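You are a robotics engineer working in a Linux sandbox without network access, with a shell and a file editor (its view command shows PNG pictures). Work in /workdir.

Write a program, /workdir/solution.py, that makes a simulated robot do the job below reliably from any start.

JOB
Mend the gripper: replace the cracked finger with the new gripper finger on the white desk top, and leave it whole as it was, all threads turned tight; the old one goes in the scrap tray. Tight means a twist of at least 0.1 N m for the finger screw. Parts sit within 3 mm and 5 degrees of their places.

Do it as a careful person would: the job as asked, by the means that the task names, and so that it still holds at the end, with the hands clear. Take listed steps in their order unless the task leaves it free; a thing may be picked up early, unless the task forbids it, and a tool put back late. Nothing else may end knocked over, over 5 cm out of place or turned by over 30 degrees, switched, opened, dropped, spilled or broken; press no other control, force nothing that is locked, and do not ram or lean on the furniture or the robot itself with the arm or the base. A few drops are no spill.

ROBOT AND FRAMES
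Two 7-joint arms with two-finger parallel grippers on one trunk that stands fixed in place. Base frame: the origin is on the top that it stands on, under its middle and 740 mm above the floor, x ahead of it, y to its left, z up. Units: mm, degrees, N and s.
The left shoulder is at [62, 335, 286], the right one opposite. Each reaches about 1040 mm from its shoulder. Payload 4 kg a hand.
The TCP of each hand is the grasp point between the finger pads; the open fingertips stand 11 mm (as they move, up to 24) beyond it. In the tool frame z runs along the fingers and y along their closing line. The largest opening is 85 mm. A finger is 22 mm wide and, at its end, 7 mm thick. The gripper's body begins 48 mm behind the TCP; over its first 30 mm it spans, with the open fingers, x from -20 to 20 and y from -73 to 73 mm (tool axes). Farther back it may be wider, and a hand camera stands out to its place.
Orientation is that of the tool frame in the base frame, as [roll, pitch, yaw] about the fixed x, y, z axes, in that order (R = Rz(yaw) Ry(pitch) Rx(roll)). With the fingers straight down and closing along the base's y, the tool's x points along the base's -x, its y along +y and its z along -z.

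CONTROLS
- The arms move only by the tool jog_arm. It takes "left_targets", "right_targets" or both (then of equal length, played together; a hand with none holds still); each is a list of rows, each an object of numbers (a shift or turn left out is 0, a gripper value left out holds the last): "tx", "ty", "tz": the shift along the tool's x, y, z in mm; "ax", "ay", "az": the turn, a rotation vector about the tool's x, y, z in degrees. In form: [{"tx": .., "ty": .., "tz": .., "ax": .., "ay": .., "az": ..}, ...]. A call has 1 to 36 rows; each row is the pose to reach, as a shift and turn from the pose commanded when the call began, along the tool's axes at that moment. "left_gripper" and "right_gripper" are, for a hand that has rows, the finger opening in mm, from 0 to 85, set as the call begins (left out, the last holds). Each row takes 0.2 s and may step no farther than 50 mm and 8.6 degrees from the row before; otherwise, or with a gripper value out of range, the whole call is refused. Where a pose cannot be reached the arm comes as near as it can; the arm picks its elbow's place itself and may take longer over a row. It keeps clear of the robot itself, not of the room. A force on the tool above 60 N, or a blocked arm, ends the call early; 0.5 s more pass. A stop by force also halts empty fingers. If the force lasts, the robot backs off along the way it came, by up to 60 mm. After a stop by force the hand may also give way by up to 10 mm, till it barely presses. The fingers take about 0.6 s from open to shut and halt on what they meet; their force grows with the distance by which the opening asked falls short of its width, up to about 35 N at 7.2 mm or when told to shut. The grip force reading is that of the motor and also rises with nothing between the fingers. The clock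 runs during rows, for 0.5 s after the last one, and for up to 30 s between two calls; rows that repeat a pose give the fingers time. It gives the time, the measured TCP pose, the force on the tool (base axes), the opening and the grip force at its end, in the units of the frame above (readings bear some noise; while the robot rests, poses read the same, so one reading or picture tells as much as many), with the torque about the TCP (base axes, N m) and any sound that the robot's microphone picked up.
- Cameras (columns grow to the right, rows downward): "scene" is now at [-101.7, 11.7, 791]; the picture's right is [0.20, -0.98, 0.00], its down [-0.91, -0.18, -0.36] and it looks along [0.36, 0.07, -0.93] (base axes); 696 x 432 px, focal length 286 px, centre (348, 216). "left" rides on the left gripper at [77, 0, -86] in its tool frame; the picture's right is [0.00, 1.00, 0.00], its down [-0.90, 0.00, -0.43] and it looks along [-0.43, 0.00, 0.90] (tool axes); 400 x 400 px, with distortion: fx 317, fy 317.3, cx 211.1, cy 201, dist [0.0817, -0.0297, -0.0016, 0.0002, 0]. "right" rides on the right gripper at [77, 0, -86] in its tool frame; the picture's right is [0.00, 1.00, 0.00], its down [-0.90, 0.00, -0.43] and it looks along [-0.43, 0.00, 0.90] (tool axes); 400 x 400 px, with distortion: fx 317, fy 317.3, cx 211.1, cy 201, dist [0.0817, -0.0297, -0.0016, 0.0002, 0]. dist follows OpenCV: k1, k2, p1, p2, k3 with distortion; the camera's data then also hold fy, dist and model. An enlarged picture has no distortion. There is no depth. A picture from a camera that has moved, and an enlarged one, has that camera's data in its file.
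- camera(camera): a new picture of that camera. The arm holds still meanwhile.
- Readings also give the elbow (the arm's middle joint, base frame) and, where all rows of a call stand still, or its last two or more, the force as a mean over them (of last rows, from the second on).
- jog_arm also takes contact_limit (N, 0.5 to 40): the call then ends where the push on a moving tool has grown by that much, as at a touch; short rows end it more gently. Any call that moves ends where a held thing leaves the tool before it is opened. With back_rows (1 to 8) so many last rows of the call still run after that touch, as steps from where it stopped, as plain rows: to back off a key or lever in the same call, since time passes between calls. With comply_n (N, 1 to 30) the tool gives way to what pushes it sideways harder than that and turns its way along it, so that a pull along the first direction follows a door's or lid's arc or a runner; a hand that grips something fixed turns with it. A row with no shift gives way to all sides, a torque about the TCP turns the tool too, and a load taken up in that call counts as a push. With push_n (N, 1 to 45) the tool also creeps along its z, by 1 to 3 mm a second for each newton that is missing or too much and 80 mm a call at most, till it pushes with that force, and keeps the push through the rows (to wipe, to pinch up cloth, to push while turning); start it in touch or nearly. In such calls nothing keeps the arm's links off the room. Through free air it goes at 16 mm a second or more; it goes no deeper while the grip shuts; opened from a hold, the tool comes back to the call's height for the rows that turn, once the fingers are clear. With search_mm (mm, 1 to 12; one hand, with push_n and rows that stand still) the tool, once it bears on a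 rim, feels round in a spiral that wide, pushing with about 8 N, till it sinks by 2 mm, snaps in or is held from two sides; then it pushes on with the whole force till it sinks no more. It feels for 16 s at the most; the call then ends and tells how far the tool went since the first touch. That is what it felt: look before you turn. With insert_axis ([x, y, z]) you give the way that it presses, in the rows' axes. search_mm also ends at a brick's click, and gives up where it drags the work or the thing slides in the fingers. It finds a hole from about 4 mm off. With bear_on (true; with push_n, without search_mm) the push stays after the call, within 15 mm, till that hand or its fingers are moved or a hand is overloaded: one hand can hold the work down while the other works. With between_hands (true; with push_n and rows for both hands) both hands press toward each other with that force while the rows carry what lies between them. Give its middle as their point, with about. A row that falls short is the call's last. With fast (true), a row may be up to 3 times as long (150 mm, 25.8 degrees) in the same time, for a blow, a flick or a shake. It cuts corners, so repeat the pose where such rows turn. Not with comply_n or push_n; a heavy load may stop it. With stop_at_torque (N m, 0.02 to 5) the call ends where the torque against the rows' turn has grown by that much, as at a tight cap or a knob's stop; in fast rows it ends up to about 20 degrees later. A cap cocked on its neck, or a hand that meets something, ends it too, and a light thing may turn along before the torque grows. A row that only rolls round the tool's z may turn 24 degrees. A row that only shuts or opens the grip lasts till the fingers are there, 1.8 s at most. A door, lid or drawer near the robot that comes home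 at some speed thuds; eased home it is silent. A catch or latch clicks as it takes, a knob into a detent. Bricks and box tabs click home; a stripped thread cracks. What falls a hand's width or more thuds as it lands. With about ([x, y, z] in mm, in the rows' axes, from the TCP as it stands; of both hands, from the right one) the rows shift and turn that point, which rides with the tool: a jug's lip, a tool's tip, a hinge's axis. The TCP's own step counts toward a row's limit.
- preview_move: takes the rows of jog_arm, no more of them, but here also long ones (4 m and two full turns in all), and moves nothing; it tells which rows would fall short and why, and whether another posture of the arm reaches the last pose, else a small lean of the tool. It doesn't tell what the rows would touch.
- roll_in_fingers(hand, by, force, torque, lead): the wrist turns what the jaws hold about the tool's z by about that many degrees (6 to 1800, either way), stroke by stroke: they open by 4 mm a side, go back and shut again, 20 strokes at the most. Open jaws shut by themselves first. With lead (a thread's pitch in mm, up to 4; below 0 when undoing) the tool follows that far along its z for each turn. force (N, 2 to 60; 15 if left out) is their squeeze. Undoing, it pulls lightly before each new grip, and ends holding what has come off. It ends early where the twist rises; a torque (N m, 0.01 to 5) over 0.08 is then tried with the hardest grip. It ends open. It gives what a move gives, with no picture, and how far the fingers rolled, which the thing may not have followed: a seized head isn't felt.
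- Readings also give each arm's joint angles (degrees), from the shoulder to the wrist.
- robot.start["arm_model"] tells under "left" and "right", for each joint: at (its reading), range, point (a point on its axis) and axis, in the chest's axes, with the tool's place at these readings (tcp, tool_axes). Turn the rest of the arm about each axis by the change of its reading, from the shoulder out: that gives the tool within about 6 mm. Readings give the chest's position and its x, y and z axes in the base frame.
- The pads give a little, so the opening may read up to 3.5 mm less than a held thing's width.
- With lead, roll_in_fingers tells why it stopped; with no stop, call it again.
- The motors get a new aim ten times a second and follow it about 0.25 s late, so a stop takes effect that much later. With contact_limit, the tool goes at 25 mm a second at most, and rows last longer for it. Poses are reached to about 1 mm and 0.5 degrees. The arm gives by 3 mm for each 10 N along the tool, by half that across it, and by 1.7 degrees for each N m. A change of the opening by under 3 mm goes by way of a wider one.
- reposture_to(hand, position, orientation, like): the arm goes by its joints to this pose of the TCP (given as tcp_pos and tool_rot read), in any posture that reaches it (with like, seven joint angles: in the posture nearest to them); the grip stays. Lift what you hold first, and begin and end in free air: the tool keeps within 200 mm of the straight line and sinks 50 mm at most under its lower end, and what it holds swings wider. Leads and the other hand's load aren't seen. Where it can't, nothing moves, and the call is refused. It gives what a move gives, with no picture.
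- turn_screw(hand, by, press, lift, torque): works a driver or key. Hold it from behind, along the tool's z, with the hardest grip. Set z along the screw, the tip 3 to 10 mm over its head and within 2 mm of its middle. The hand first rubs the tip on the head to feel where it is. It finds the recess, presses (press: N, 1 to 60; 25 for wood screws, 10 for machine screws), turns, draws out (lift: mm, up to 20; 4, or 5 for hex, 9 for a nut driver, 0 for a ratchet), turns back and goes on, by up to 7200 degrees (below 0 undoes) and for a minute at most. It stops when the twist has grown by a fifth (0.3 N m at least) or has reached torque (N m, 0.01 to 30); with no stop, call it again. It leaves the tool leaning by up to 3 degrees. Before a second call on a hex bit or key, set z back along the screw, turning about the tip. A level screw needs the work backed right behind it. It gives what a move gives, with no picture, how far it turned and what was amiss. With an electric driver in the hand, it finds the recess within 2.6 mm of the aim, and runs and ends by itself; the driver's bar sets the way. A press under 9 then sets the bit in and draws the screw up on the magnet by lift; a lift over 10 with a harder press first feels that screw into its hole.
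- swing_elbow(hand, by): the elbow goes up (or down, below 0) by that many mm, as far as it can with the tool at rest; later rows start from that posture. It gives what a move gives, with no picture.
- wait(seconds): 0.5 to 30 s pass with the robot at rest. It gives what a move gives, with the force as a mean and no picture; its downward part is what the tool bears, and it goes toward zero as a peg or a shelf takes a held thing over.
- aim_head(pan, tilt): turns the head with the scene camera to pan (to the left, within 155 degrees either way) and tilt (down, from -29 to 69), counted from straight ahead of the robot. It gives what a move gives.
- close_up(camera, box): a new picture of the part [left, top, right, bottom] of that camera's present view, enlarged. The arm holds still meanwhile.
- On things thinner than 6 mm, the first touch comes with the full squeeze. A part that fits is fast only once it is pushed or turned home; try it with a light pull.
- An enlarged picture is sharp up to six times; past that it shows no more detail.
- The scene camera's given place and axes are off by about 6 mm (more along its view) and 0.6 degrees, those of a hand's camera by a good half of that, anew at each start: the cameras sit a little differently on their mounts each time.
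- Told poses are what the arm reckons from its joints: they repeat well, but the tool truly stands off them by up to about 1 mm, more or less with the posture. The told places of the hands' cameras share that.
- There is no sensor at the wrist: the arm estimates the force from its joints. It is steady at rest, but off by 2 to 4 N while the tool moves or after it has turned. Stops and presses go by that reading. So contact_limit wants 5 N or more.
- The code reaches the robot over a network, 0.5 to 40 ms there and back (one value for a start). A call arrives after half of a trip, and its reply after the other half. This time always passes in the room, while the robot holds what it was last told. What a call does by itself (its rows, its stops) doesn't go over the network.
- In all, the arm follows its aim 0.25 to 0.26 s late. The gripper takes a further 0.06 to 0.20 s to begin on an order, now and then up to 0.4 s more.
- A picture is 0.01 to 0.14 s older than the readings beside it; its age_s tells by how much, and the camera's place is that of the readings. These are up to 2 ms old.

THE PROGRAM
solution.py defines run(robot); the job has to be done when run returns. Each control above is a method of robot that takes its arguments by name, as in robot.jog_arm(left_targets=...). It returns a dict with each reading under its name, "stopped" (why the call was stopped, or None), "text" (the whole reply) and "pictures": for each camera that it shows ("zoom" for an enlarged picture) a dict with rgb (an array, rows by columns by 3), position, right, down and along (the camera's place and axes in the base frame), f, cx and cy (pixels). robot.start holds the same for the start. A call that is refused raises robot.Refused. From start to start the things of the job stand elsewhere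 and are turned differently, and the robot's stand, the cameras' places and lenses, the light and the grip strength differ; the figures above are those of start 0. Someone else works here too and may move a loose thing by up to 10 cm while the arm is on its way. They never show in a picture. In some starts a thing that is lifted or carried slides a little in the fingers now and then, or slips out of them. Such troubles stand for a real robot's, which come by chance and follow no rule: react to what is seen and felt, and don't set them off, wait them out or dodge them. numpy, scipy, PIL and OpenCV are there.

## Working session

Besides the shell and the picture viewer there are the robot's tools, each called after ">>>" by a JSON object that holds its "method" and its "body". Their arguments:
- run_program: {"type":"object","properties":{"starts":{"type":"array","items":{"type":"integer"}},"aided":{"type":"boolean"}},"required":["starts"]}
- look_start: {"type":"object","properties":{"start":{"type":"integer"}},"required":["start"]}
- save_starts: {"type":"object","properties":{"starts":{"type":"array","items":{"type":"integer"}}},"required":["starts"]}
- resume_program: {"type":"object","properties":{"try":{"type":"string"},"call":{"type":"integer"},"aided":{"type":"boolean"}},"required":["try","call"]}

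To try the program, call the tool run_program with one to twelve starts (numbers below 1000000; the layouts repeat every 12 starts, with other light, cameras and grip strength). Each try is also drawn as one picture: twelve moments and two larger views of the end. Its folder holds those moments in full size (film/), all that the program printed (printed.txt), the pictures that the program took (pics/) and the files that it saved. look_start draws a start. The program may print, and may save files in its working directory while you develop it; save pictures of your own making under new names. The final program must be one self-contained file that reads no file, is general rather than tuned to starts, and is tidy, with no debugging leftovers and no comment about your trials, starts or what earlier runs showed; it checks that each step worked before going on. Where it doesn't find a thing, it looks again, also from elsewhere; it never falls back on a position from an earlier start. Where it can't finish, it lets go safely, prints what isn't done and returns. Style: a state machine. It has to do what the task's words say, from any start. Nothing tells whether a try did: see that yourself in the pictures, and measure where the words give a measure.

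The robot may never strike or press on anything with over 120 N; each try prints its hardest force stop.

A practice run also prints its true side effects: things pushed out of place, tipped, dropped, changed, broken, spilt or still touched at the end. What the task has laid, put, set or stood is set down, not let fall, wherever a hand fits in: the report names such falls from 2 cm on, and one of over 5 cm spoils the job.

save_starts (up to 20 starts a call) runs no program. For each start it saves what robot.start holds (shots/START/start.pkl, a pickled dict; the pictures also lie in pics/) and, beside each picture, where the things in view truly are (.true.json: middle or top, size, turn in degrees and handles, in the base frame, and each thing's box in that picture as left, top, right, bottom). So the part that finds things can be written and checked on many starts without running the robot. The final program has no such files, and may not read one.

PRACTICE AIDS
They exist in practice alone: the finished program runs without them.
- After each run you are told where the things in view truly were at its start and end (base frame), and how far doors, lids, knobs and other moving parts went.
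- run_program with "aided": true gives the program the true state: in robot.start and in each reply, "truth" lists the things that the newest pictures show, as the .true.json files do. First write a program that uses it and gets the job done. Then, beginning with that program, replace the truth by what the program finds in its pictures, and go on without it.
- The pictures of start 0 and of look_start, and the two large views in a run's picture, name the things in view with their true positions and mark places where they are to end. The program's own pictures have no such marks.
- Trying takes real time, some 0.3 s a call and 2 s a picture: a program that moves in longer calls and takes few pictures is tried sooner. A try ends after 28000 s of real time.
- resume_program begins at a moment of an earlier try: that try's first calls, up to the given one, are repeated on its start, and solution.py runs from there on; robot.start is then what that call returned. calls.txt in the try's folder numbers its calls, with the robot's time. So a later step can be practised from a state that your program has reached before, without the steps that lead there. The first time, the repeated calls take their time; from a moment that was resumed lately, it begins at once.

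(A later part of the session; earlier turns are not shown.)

```bash
cd /workdir; ls; wc -l src/*.py; cat dev/spy.py
```

```text
__pycache__
dev
mont.py
pics
runs
shots
solution.py
src
start0
   132 src/a_geometry.py
   444 src/b_motion.py
   447 src/c_vision.py
    89 src/d_parts.py
   344 src/e_bench.py
   317 src/f_driver.py
   430 src/g_job.py
  2203 total

# ---- logs of inner results (development only)
def _spy(cls,name,show):
    f=getattr(cls,name)
    def g(self,*a,**k):
        r=f(self,*a,**k)
        try: show(self,r,*a,**k)
        except Exception as e: log('spy',name,repr(e))
        return r
    setattr(cls,name,g)
def _pp(p): return '%s yaw %.1f tilt %.0f'%(p[:3,3].round(1),heading(p[:3,0]),np.degrees(np.arccos(np.clip(p[2,2],-1,1))))
_spy(Bench,'candidates',lambda s,r,thing,view: log('CAND',thing,[(round(float(a),2),_pp(b)) for a,b in r[:3]]))
_spy(Bench,'calibrate',lambda s,r,h: print('CAL',h.name,_pp(s.seats[h]) if h in s.seats else None,np.r_[difference(np.eye(4),s.eyes[h].correction)]))
_spy(Screwdriver,'measure',lambda s,r: print('TIP',s.tip,'azimuth',s.azimuth))
_spy(Screwdriver,'aim_at',lambda s,r,i: print('AIM',i,apply(inverse(s.bench.seats[s.hand]),s.place)-HOLES[i]))
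_spy(Screwdriver,'stroke',lambda s,r,i,*a,**k: log('STROKE h %.2f'%s.heights[i],'stop',r,'swing %.0f'%wrap(heading(s.hand.pose[:3,0])-s.azimuth),'torque',s.hand.reading('wrist_torque'),'tip',s.tip,'place',apply(inverse(s.bench.seats[s.hand]),s.place)-HOLES[i],'room %.0f'%s.hand.elbow_room(s.hand.joints)))
_spy(Screwdriver,'set_in',lambda s,r,*a: log('IN',s.tip_offset(s.hand.pose),'aim',s.tip_offset(s.hand.aim)))
_spy(Screwdriver,'meeting',lambda s,r,*a: log('MEET',r[0].cost,r[1].cost,r[0].poses[1][:3,3],r[1].poses[1][:3,2]))
_spy(Hand,'press',lambda s,r,*a: log('PRESS short %.2f'%r))
_fc=find_circles
def find_circles(view,pose,middles,*a):
    r=_fc(view,pose,middles,*a); log('CIRC',(apply(inverse(pose),r[0])-middles)[:,:2].round(2).tolist(),r[1]); return r
def _gi(g):
    for n in 'UPRIGHT_GRASPS FALLEN_GRASPS STANDING_PINCHES CORNER_PINCHES LOOSE_PINCHES DRIVER_GRASPS'.split():
        for i,x in enumerate(globals()[n]):
            if np.allclose(x.pose,g.pose): return '%s[%d]'%(n,i)
_spy(Bench,'fetch',lambda s,h,t,o: print('GOT',t,h.name,_gi(h.grasp),'op',h.opening,'at',_pp(s.places[t]),'stopover',h.stopover is not None and _pp(h.stopover)))
_fd=fit_driver
def fit_driver(views):
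    r=_fd(views); print('FIT %.2f'%r[0],r[1][:3,3],r[1][:3,0]); return r
_react=Job.react
def _react2(self,t):
    if not isinstance(t,Trouble): print('EXC',''.join(traceback.format_exception(t))[-150:]); log(''.join(traceback.format_exception(t)))
    return _react(self,t)
Job.react=_react2
```

```bash
cd /workdir; cat src/a_geometry.py src/b_motion.py
```

```text
import contextlib
import functools
import itertools
from collections import Counter, namedtuple

import cv2
import numpy as np
from scipy import ndimage
from scipy.optimize import least_squares, minimize
from scipy.sparse.csgraph import dijkstra
from scipy.spatial.transform import Rotation


class Trouble(Exception):
    """A step did not work; the state machine decides what follows."""


class Refusal(Trouble):
    """The robot refused a call, and nothing moved."""


class FellShort(Trouble):
    """A hand has come only near to its aim."""


class Blocked(Trouble):
    """An arm has found no way to its aim and stands in free air."""


class Missing(Trouble):
    """A thing has been looked for everywhere in vain."""


class Slip(Trouble):
    """The held thing has left the fingers."""

    def __init__(self, thing, where):
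        super().__init__(f"the {thing} has slipped out of the fingers")
        self.thing, self.where = thing, where


class HandNeeded(Exception):
    """The hand that holds the screwdriver is needed for something else."""


# ---------------------------------------------------------------- geometry
# Poses are 4x4 matrices in the base frame; lengths in mm, angles in degrees.

def frame(position=(0, 0, 0), rotation=None):
    pose = np.eye(4)
    pose[:3, 3] = position
    if rotation is not None:
        pose[:3, :3] = rotation
    return pose


def shift(x=0.0, y=0.0, z=0.0):
    return frame((x, y, z))


def turn(x=0.0, y=0.0, z=0.0):
    return frame(rotation=Rotation.from_rotvec([x, y, z], degrees=True).as_matrix())


def level(position, yaw):
    """An upright frame whose x axis points to the azimuth yaw."""
    return frame(position) @ turn(z=yaw)


def downward(position, azimuth):
    """A tool pose with the fingers straight down and the camera toward azimuth."""
    return level(position, azimuth) @ turn(x=180)


def raised(pose, by):
    return shift(z=by) @ pose


def inverse(pose):
    return np.linalg.inv(pose)


def apply(pose, points):
    return np.asarray(points, float) @ pose[:3, :3].T + pose[:3, 3]


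def difference(start, end):
    """Shift and rotation vector from start to end, in the axes of start."""
    step = inverse(start) @ end
    return step[:3, 3], Rotation.from_matrix(step[:3, :3]).as_rotvec(degrees=True)


def between(start, end, share):
    offset, spin = difference(start, end)
    return start @ frame(offset * share) @ turn(*spin * share)


def norm(vector):
    return np.linalg.norm(vector, axis=-1)


def unit(vector):
    return vector / np.maximum(norm(vector), 1e-9)[..., None]


def heading(vector):
    return float(np.degrees(np.arctan2(vector[1], vector[0])))


def wrap(angle):
    return (angle + 180) % 360 - 180


def distance(first, second):
    """How far two poses stand apart, a degree counting as a millimetre."""
    offset, spin = difference(first, second)
    return norm(offset) + norm(spin)


def balls_along(start, end, count, radius):
    """Rows of (x, y, z, radius) that stand for a rod."""
    return np.c_[np.linspace(start, end, count), np.full(count, radius)]


def moved_balls(pose, balls):
    return np.c_[apply(pose, balls[:, :3]), balls[:, 3]]


def gap_to_boxes(points, boxes):
    """How far each point stands from the nearest of the (pose, half sizes)."""
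    return np.min([norm(np.maximum(np.abs(apply(inverse(pose), points)) - half, 0)) for pose, half in boxes], axis=0)


# ---------------------------------------------------------------- the arms and the room

UPPER_ARM, FOREARM, WRIST_TO_TCP = 421.0, 314.4, 310.0
JOINT_SIGNS = {"left": (-1, 1, 1, 1, 1, 1, 1), "right": (1, 1, -1, 1, -1, 1, -1)}
SWIVELS = np.radians([0, -10, 10, -22, 22, -36, 36, -52, 52])
FINGERTIP = 24.0            # how far the nearly shut fingertips stand beyond the TCP
LOW_ROOM = 275.0            # below this height, unknown things may stand around the work
SHOULDER_ROOM = 405.0       # the robot itself takes up this much to each side
SIDE_ROOM = 620.0           # a work place leaves about this much room to each side of the work
BUSY = 8.0                  # the cost of freeing a hand, in the measure of the postures' costs
PARKINGS = [(-7, 320), (0, 240), (30, 260), (30, 190), (60, 250), (60, 190), (90, 240), (150, 190)]     # bearing, reach
NOTHING = np.zeros((0, 4))
CELL = 5.0                  # of the maps of the ground
GROUND = np.stack(np.meshgrid(np.arange(-400, 900, CELL), np.arange(-800, 800, CELL), [0], indexing="ij"), -1)[:, :, 0]
HAND_BALLS = np.vstack([
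    balls_along((0, 0, -310), (0, 0, -190), 4, 46), balls_along((0, 0, -160), (0, 0, -100), 3, 41),
    balls_along((56, -24, -142), (56, 24, -142), 2, 28), [[88, 0, -93, 23], [-34, 0, -98, 25]],
    balls_along((0, -18, -60), (0, 18, -60), 2, 22), balls_along((0, -56, -76), (0, 56, -76), 2, 15)])
BODY = 8 + len(HAND_BALLS)  # so many balls stand for an arm and its hand; those of fingers and load follow
MAST_BALLS = balls_along((0, 0, 113), (-150, 0, 790), 24, 22)
MAST_BOXES = [(level((0, 0, 25), 0), (48, 48, 25)), (level((0, 0, 72), 0), (34, 34, 23)),
              (level((-6, 0, 105), 0), (84, 26, 10))]


def spin_matrices(axis, angles):
    cos, sin = np.cos(angles), np.sin(angles)
    first, second = (0, 1) if axis == 2 else (2, 0)
    matrices = np.zeros(angles.shape + (3, 3))
    matrices[..., axis, axis] = 1
    matrices[..., first, first] = matrices[..., second, second] = cos
    matrices[..., second, first], matrices[..., first, second] = sin, -sin
    return matrices


def zyz_branches(matrices):
    """Both sets of z-y-z angles of each rotation, stacked on the last axis but one."""
    middle = np.arccos(np.clip(matrices[..., 2, 2], -1, 1))
    first = np.arctan2(matrices[..., 1, 2], matrices[..., 0, 2])
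    last = np.arctan2(matrices[..., 2, 1], -matrices[..., 2, 0])
    return np.stack([np.stack([first, middle, last], -1),
                     np.stack([first + np.pi, -middle, last + np.pi], -1)], -2)


class Arm:
    """Shoulder-elbow-wrist model of an arm, close enough to choose postures and paths."""

    def __init__(self, name, start):
        model = start["arm_model"][name]
        self.shoulder = np.array(start["chest position"]) + (*model["point"][0][:2], 0)
        self.limits = np.array(model["range"], float)
        self.signs = np.array(JOINT_SIGNS[name])
        self.column = balls_along((*self.shoulder[:2], 20), self.shoulder, 8, 52)
        self.upright = balls_along(self.shoulder, self.shoulder + (0, 0, UPPER_ARM), 10, 52)    # when parked

    def postures(self, poses):
        """Joint angles [pose, option, 7] for each elbow place and branch of the shoulder; NaN out of reach."""
        rotations = poses[:, None, :3, :3]
        line = poses[:, None, :3, 3] - WRIST_TO_TCP * rotations[..., 2] - self.shoulder
        length, along = norm(line)[..., None], unit(line)
        ahead = (UPPER_ARM ** 2 - FOREARM ** 2 + length ** 2) / (2 * length)
        radius = np.sqrt(np.maximum(UPPER_ARM ** 2 - ahead ** 2, 1.0))
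        up = unit((0, 0, 1) - along * along[..., 2:])
        aside = np.cos(SWIVELS)[:, None] * up + np.sin(SWIVELS)[:, None] * np.cross(along, up)
        elbow = ahead * along + radius * aside
        upper, fore = unit(elbow), unit(line - elbow)
        hinge = unit(np.cross(upper, fore))
        at_elbow = np.stack([np.cross(hinge, upper), hinge, upper], -1)
        bend = np.arccos(np.clip((upper * fore).sum(-1), -1, 1))
        at_wrist = at_elbow @ spin_matrices(1, bend)
        joints = np.empty(bend.shape + (2, 7))
        joints[..., :3] = zyz_branches(at_elbow)
        joints[..., 3] = bend[..., None]
        joints[..., 4:] = zyz_branches(at_wrist.swapaxes(-1, -2) @ (rotations * (-1, -1, 1)))[..., :1, :]
        joints = wrap(np.degrees(joints) * self.signs).reshape(len(poses), -1, 7)
        joints[np.abs(ahead[:, 0, 0]) >= UPPER_ARM] = np.nan
        return joints

    def skeleton(self, joints):
        """Elbow, wrist, TCP and tool axes at these joint angles."""
        angles = np.radians(joints * self.signs)
        chain = list(itertools.accumulate(
            (spin_matrices(2 - i % 2, angles[..., i]) for i in range(7)), np.matmul))
        elbow = self.shoulder + UPPER_ARM * chain[2][..., 2]
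        wrist = elbow + FOREARM * chain[4][..., 2]
        return elbow, wrist, wrist + WRIST_TO_TCP * chain[6][..., 2], chain[6] * (-1, -1, 1)

    def balls(self, joints, tool_balls):
        """Centres [..., n, 3] and radii of the balls that stand for the moving arm and its tool."""
        elbow, wrist, tcp, axes = self.skeleton(joints)
        links = [self.shoulder + (elbow - self.shoulder) * s for s in (0.45, 0.65, 0.85, 1)]
        links += [elbow + (wrist - elbow) * s for s in (0.2, 0.4, 0.6, 0.8)]
        tool = tcp[..., None, :] + tool_balls[:, :3] @ axes.swapaxes(-1, -2)
        return np.concatenate([np.stack(links, -2), tool], -2), np.r_[[50] * 8, tool_balls[:, 3]]

    def strain(self, joints):
        """A cost that grows toward the ends of the joints' ranges and toward a straight elbow or wrist."""
        share = (joints - self.limits.mean(1)) / (np.diff(self.limits)[:, 0] / 2)
        within = ((joints > self.limits[:, 0] + 4) & (joints < self.limits[:, 1] - 4)).all(-1)
        straight = (np.maximum(35 - joints[..., [3, 5]], 0) / 12) ** 2
        return np.where(within, 3 * (share ** 10).sum(-1) + (0.5 * share[..., [2, 4]] ** 2 + straight).sum(-1), np.inf)


def look_up(ground_map, points):
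    """The values of a map of the ground under these points."""
    cells = (np.asarray(points)[..., None, :2] - GROUND[0, 0, :2]) / CELL
    return ndimage.map_coordinates(ground_map, np.moveaxis(cells, -1, 0), order=1, mode="nearest")[..., 0]


class Room:
    """What the arms must keep off: the desk, the mast, the known things and all unknown ground."""

    def __init__(self):
        self.things = {}                                # name -> list of (pose, half sizes)
        self.middle = None                              # of the work
        self.remote = np.full(GROUND.shape[:2], 1e4)    # map of how far it is to the ground that the work takes up
        self.bare = np.zeros(GROUND.shape[:2])          # map of how far around the desk has been seen bare

    @property
    def sides(self):
        """Beyond these, a wall may stand."""
        right, left = (0, 0) if self.middle is None else (self.middle[1] - SIDE_ROOM, self.middle[1] + SIDE_ROOM)
        return min(right, -SHOULDER_ROOM), max(left, SHOULDER_ROOM)

    def claim(self, things, margin=0.0):
        """Counts the ground within the outline of these things, less a margin, as taken up by the work."""
        corners = np.vstack([apply(pose, np.array(list(itertools.product((-1, 1), repeat=3))) * half)
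                             for thing in things for pose, half in self.things[thing]])
        normals = np.array([turn(z=angle)[:3, 0] for angle in range(0, 360, 15)]).T
        self.remote = np.minimum(self.remote, (GROUND @ normals - (corners @ normals).max(0)).max(-1) + margin)

    def knows(self, point):
        """Whether the point lies among the work or on bare desk, and so not on some other thing."""
        around = point + np.array([turn(z=angle)[:3, 0] * reach for angle in range(0, 360, 30) for reach in (20, 40, 60)])
        return look_up(self.remote, point) < 40 or look_up(self.bare, around).max() > 45

    def boxes(self, but=()):
        return MAST_BOXES + [box for name, boxes in self.things.items() if name not in but for box in boxes]

    def clearance(self, centres, radii, balls, near=()):
        """The least gap between each set of balls and the room; fingers and load may touch the near things."""
        height = centres[..., 2]
        gap = np.max([height - LOW_ROOM, 0.9 * (95 + 0.45 * height - look_up(self.remote, centres)),
                      look_up(self.bare, centres) - 8], axis=0)
        gap[..., :BODY] = np.minimum(gap, height)[..., :BODY]
        gap = np.minimum(gap, np.minimum(centres[..., 1] - self.sides[0], self.sides[1] - centres[..., 1]))
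        gap = np.minimum(gap, gap_to_boxes(centres, self.boxes(but=near)))
        if near:
            gap[..., :BODY] = np.minimum(gap[..., :BODY], gap_to_boxes(centres[..., :BODY, :], self.boxes()))
        squares = (centres ** 2).sum(-1)[..., None] - 2 * centres @ balls[:, :3].T + (balls[:, :3] ** 2).sum(-1)
        gap = np.minimum(gap, (np.sqrt(np.maximum(squares, 0)) - balls[:, 3]).min(-1))
        return (gap - radii).min(-1)


class Link:
    """The robot's controls, with the newest readings."""

    def __init__(self, robot):
        self.robot = robot
        self.readings = dict(robot.start)

    def call(self, control, **arguments):
        try:
            reply = getattr(self.robot, control)(**arguments)
        except self.robot.Refused as refusal:
            raise Refusal(f"{control} was refused: {refusal}") from None
        self.readings.update(reply)
        return reply


class Hand:
    """One arm with its gripper: straight moves, touches and checked travel."""

    def __init__(self, name, link, room):
        self.name, self.link, self.room = name, link, room
        self.arm = Arm(name, link.robot.start)
        side = np.sign(self.arm.shoulder[1])
        self.parkings = [level((*self.arm.shoulder[:2], 430), side * outward) @ downward((reach, 0, 0), 0)
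                         for outward, reach in PARKINGS]
        self.home = self.parkings[0]
        self.other = None
        self.held, self.grasp = None, None          # the held part's name, and how it is held
        self.stopover = None                        # where it is to be put down on its way, if anywhere
        self.aim = self.pose                        # the pose last commanded
        self.shunned = []                           # poses that could not be reached, or showed nothing

    def reading(self, what):
        return np.array(self.link.readings[f"{self.name}_{what}"], float)

    @property
    def pose(self):
        axes = Rotation.from_euler("xyz", self.reading("tool_rot"), degrees=True).as_matrix()
        return frame(self.reading("tcp_pos"), axes)

    @property
    def opening(self):
        return float(self.reading("opening"))

    @property
    def joints(self):
        return self.reading("joint angles")

    @property
    def load(self):
        return load_of(self.held, self.grasp) if self.held else NOTHING

    @property
    def busy(self):
        """What it costs to free this hand for other work."""
        return BUSY if self.held else 0.0

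    # planning

    def tool_balls(self, opening=None, load=None):
        half = (self.opening if opening is None else opening) / 2
        finger = [(x, half + 3, z, 5.5) for x in (-6, 6) for z in (16, 0)]
        finger += [(0, half + 18, -26, 14), (0, half / 2 + 37, -52, 14)]
        fingers = [(x, side * y, z, radius) for side in (-1, 1) for x, y, z, radius in finger]
        return np.vstack([HAND_BALLS, fingers, self.load if load is None else load])

    def body(self, joints=None, opening=None, load=None):
        """The balls of the arm and its tool in one or more postures."""
        centres, radii = self.arm.balls(self.joints if joints is None else joints, self.tool_balls(opening, load))
        return np.c_[centres.reshape(-1, 3), np.resize(radii, centres.size // 3)]

    def clearance(self, joints, tool_balls, others, near=()):
        """Gap to the room and to the other arm's balls; to the own column for all but the upper arm."""
        centres, radii = self.arm.balls(joints, tool_balls)
        balls = np.vstack([MAST_BALLS, self.other.arm.column, others])
        own = norm(centres[..., 8:, None, :] - self.arm.column[:, :3]) - self.arm.column[:, 3]
        return np.minimum(self.room.clearance(centres, radii, balls, near), (own.min(-1) - radii[8:]).min(-1))

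    def elbow_room(self, joints):
        """The gap between the arm's two long links and all else."""
        centres, radii = self.arm.balls(joints, HAND_BALLS)
        return self.room.clearance(centres[:8], radii[:8], np.vstack([MAST_BALLS, self.other.arm.column, self.other.body()]))

    def plan(self, poses, opening=None, load=None, near=(), others=None):
        """Cost and joint angles of the best posture for all these poses, with the other arm parked."""
        joints = self.arm.postures(np.array(poses))
        cost = self.arm.strain(joints).max(0) + np.repeat(SWIVELS ** 2 * 2, 2)
        cost[(np.abs(np.diff(joints, axis=0)) > 150).any((0, 2))] = np.inf
        usable = np.isfinite(cost)
        if usable.any():
            others = self.other.arm.upright if others is None else others
            gap = self.clearance(joints[:, usable], self.tool_balls(opening, load), others, near).min(0)
            cost[usable] += np.where(gap > 2, (np.maximum(30 - gap, 0) / 14) ** 2, np.inf)
        best = int(np.argmin(cost))
        return cost[best] + 4 * sum(distance(poses[0], pose) < 35 for pose in self.shunned), joints[:, best]

    # straight moves

    def check_loads(self):
        for hand in (self, self.other):
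            if hand.held and hand.opening < 3:
                thing, hand.held = hand.held, None
                raise Slip(thing, hand.pose[:3, 3])

    def play(self, poses, grip=None, **options):
        """Passes through the poses, a row each; returns why it stopped, or None."""
        for first in range(0, len(poses), 36):
            part = poses[first:first + 36]
            rows = [dict(zip(("tx", "ty", "tz", "ax", "ay", "az"), map(float, np.r_[difference(self.aim, pose)])))
                    for pose in part]
            if grip is not None:
                options[f"{self.name}_gripper"] = float(grip)
            reply = self.link.call("jog_arm", **{f"{self.name}_targets": rows}, **options)
            short = "out of reach" in reply["text"]
            self.aim = self.pose if reply["stopped"] or short else part[-1]
            self.check_loads()
            if short:
                raise FellShort(f"the {self.name} hand fell short of its aim")
            if reply["stopped"]:
                return reply["stopped"]
        return None

    def line(self, target, step=45.0):
        offset, spin = difference(self.aim, target)
        count = max(1, int(np.ceil(max(norm(offset) / step, norm(spin) / 8.3))))
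        return [between(self.aim, target, (i + 1) / count) for i in range(count)]

    def move(self, target, grip=None, step=45.0, **options):
        """A straight move through free air."""
        stopped = self.play(self.line(target, step), grip, **options)
        if stopped:
            raise Trouble(f"the {self.name} hand was stopped: {stopped}")

    def touch(self, target, force, step=3.0):
        """Moves slowly toward the target; tells whether something was met on the way."""
        return self.play(self.line(target, step), contact_limit=force) is not None

    def press(self, target, limit=14.0):
        """Leans toward a target just inside a surface; returns by how much the hand stays short of it."""
        way = unit(target[:3, 3] - self.aim[:3, 3])
        self.touch(target, limit)
        return float((target[:3, 3] - self.pose[:3, 3]) @ way)

    def feel(self, target, step=2.0):
        """Moves slowly toward the target until the hand bears on something; tells whether it does."""
        ahead = frame(2.5 * unit(target[:3, 3] - self.aim[:3, 3]))
        while self.touch(target, 3 * step, step):
            if self.press(ahead @ self.pose) > 1.4:
                return True
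            if (target[:3, 3] - self.aim[:3, 3]) @ ahead[:3, 3] <= 0:
                break
        return False

    def shut_on(self, thing, grasp, stopover=None):
        """Shuts the fingers on a part; if the width is not that part's, opens them again and says no."""
        self.play([self.aim], 0)
        if abs(self.opening - grasp.width) > 2 + 0.17 * grasp.width:
            self.release(max(grasp.opening, min(self.opening + 10, 85)))
            return False
        self.held, self.grasp, self.stopover = thing, grasp, stopover
        return True

    def take(self, thing, grasp, stopover=None):
        if not self.shut_on(thing, grasp, stopover):
            raise Trouble(f"the {self.name} hand has not got the {thing}")

    def release(self, opening=None):
        self.held = None
        self.play([self.aim], opening or self.grasp.opening)

    def lift(self):
        self.move(raised(self.aim, 16), step=8)
        self.move(raised(self.aim, 64), step=22)

    def set_down(self, at):
        """Lowers the held part to about this pose of the tool until it bears, and lets it go."""
        self.move(raised(at, 15), step=25)
        self.feel(raised(at, -8))
        self.move(raised(self.pose, -0.5))
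        self.release()

    def back_off(self):
        """Gets clear of whatever the hand has been working at."""
        self.aim = self.pose
        if not self.held and self.opening < 3:
            self.release(20)
        drawn = self.aim if self.held else self.aim @ shift(z=-35)
        hemmed_in = self.clearance(self.joints, self.tool_balls(), self.other.body()) < 15
        if hemmed_in and np.nanmin(self.arm.strain(self.arm.postures(raised(drawn, 50)[None]))) < 10:
            self.move(drawn, step=20)
            self.move(raised(drawn, 50), step=20)

    # travel by the joints

    def reposture(self, target, joints):
        """One leg by the joints; tells whether the robot agreed to it."""
        angles = Rotation.from_matrix(target[:3, :3]).as_euler("xyz", degrees=True)
        try:
            reply = self.link.call("reposture_to", hand=self.name, position=target[:3, 3].tolist(),
                                   orientation=angles.tolist(), like=joints.tolist())
        except Refusal:
            return False
        self.aim = self.pose if reply["stopped"] else target
        self.check_loads()
        if reply["stopped"]:
            raise Trouble(f"the {self.name} hand was stopped: {reply['stopped']}")
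        return True

    def leg_cost(self, start, end, others):
        """The cost of going straight by the joints between two postures; infinite if unsafe."""
        path = np.linspace(start, end, 21)
        tcp = self.arm.skeleton(path)[2]
        bulge = norm(tcp - np.linspace(tcp[0], tcp[-1], 21)).max()
        if bulge > 170 or tcp[:, 2].min() < tcp[[0, -1], 2].min() - 35:
            return np.inf
        gaps = self.clearance(path, self.tool_balls(), others)
        wanted = np.minimum(np.minimum(gaps[0] - 3 + 0.15 * norm(tcp - tcp[0]),
                                       gaps[-1] - 3 + 0.15 * norm(tcp - tcp[-1])), 35)
        lack = np.maximum(wanted - gaps, 0).max()
        carrying = 2 * bulge + norm(np.diff(tcp, axis=0)).sum() * tcp[:, 2].mean() / 1000 if self.held else 0.0
        return np.inf if lack > 20 else 25 + np.abs(end - start).max() + lack ** 2 + carrying

    def waypoints(self, start, goal, others):
        """Clear poses on and above the way between two postures, each with a posture to match."""
        wishes = [(self.home, start), (self.home, goal)]
        ends = self.arm.skeleton(np.array([start, goal]))[2]
        for like, point in zip(np.linspace(start, goal, 5)[1:-1], np.linspace(*ends, 5)[1:-1]):
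            wishes.append((frame(point, self.arm.skeleton(like)[3]), like))
        for share in (0, 0.5, 1):
            like = start + share * (goal - start)
            pose = frame(*self.arm.skeleton(like)[2:])
            inward = (*unit(self.home[:2, 3] - pose[:2, 3]), 0)
            wishes += [(frame(np.multiply(inward, across) + (0, 0, up)) @ pose, like)
                       for across, up in ((0, 80), (0, 170), (90, 120), (150, 260))] + [(pose @ shift(z=-110), like)]
        for pose, like in wishes:
            options = self.arm.postures(pose[None])[0]
            cost = self.arm.strain(options) + np.nan_to_num(norm(options - like)) / 30
            best = options[np.argmin(cost)]
            if np.isfinite(cost.min()) and self.clearance(best, self.tool_balls(), others) > 25:
                yield pose, best

    def travel(self, target, joints):
        """Goes by the joints to a pose in free air, by way of higher poses where need be."""
        others = self.other.body()
        stops = [(self.pose, self.joints), (target, joints)] + list(self.waypoints(self.joints, joints, others))
        costs = np.zeros((len(stops), len(stops)))
        for i, k in itertools.combinations(range(len(stops)), 2):
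            costs[i, k] = costs[k, i] = self.leg_cost(stops[i][1], stops[k][1], others)
        here = refusals = 0
        while here != 1:
            following = dijkstra(costs, indices=1, return_predecessors=True)[1][here]
            if following < 0 or refusals > 3:
                self.shunned.append(target)
                self.other.shunned.append(self.other.pose)
                raise Blocked(f"no clear way for the {self.name} arm")
            if self.reposture(*stops[following]):
                here = following
            else:
                costs[here, following] = costs[following, here] = np.inf
                refusals += following == 1

    def gap_to(self, balls, joints=None):
        own = self.body(joints)
        return (norm(own[:, None, :3] - balls[:, :3]) - own[:, None, 3] - balls[:, 3]).min()

    def park(self, away_from):
        """Goes to the parking place that keeps best out of the way of these balls.

        A hand that holds something stays low over the desk, abreast of the work, and moves no more than it must."""
        def cost(option):
            pose, (effort, (joints,)) = option
            if not np.isfinite(effort):
                return np.inf
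            if self.held:
                effort += ((pose[0, 3] - self.room.middle[0]) / 90) ** 2 + pose[2, 3] / 50 + 5 * (distance(self.pose, pose) > 10)
            return (effort + (max(150 - self.gap_to(away_from, joints), 0) / 35) ** 2 + norm(joints - self.joints) / 200
                    + max(self.arm.shoulder[0] - pose[0, 3], 0) / 20)

        poses = [raised(pose, by) for pose in self.parkings for by in ((-190, -100, 40) if self.held else (0,))]
        best = min(((pose, self.plan([pose], others=NOTHING)) for pose in poses), key=cost)
        if not np.isfinite(cost(best)):
            raise Blocked(f"no place to park the {self.name} arm")
        pose, (_, (joints,)) = best
        if distance(self.pose, pose) > 10:
            self.travel(pose, joints)

    def go(self, target, postures):
        """Travels to the first of the planned postures, once the other arm is out of the way of them all."""
        self.other.park(self.body(np.vstack([postures, np.linspace(self.joints, postures[0], 4)])))
        self.travel(target, postures[0])
```

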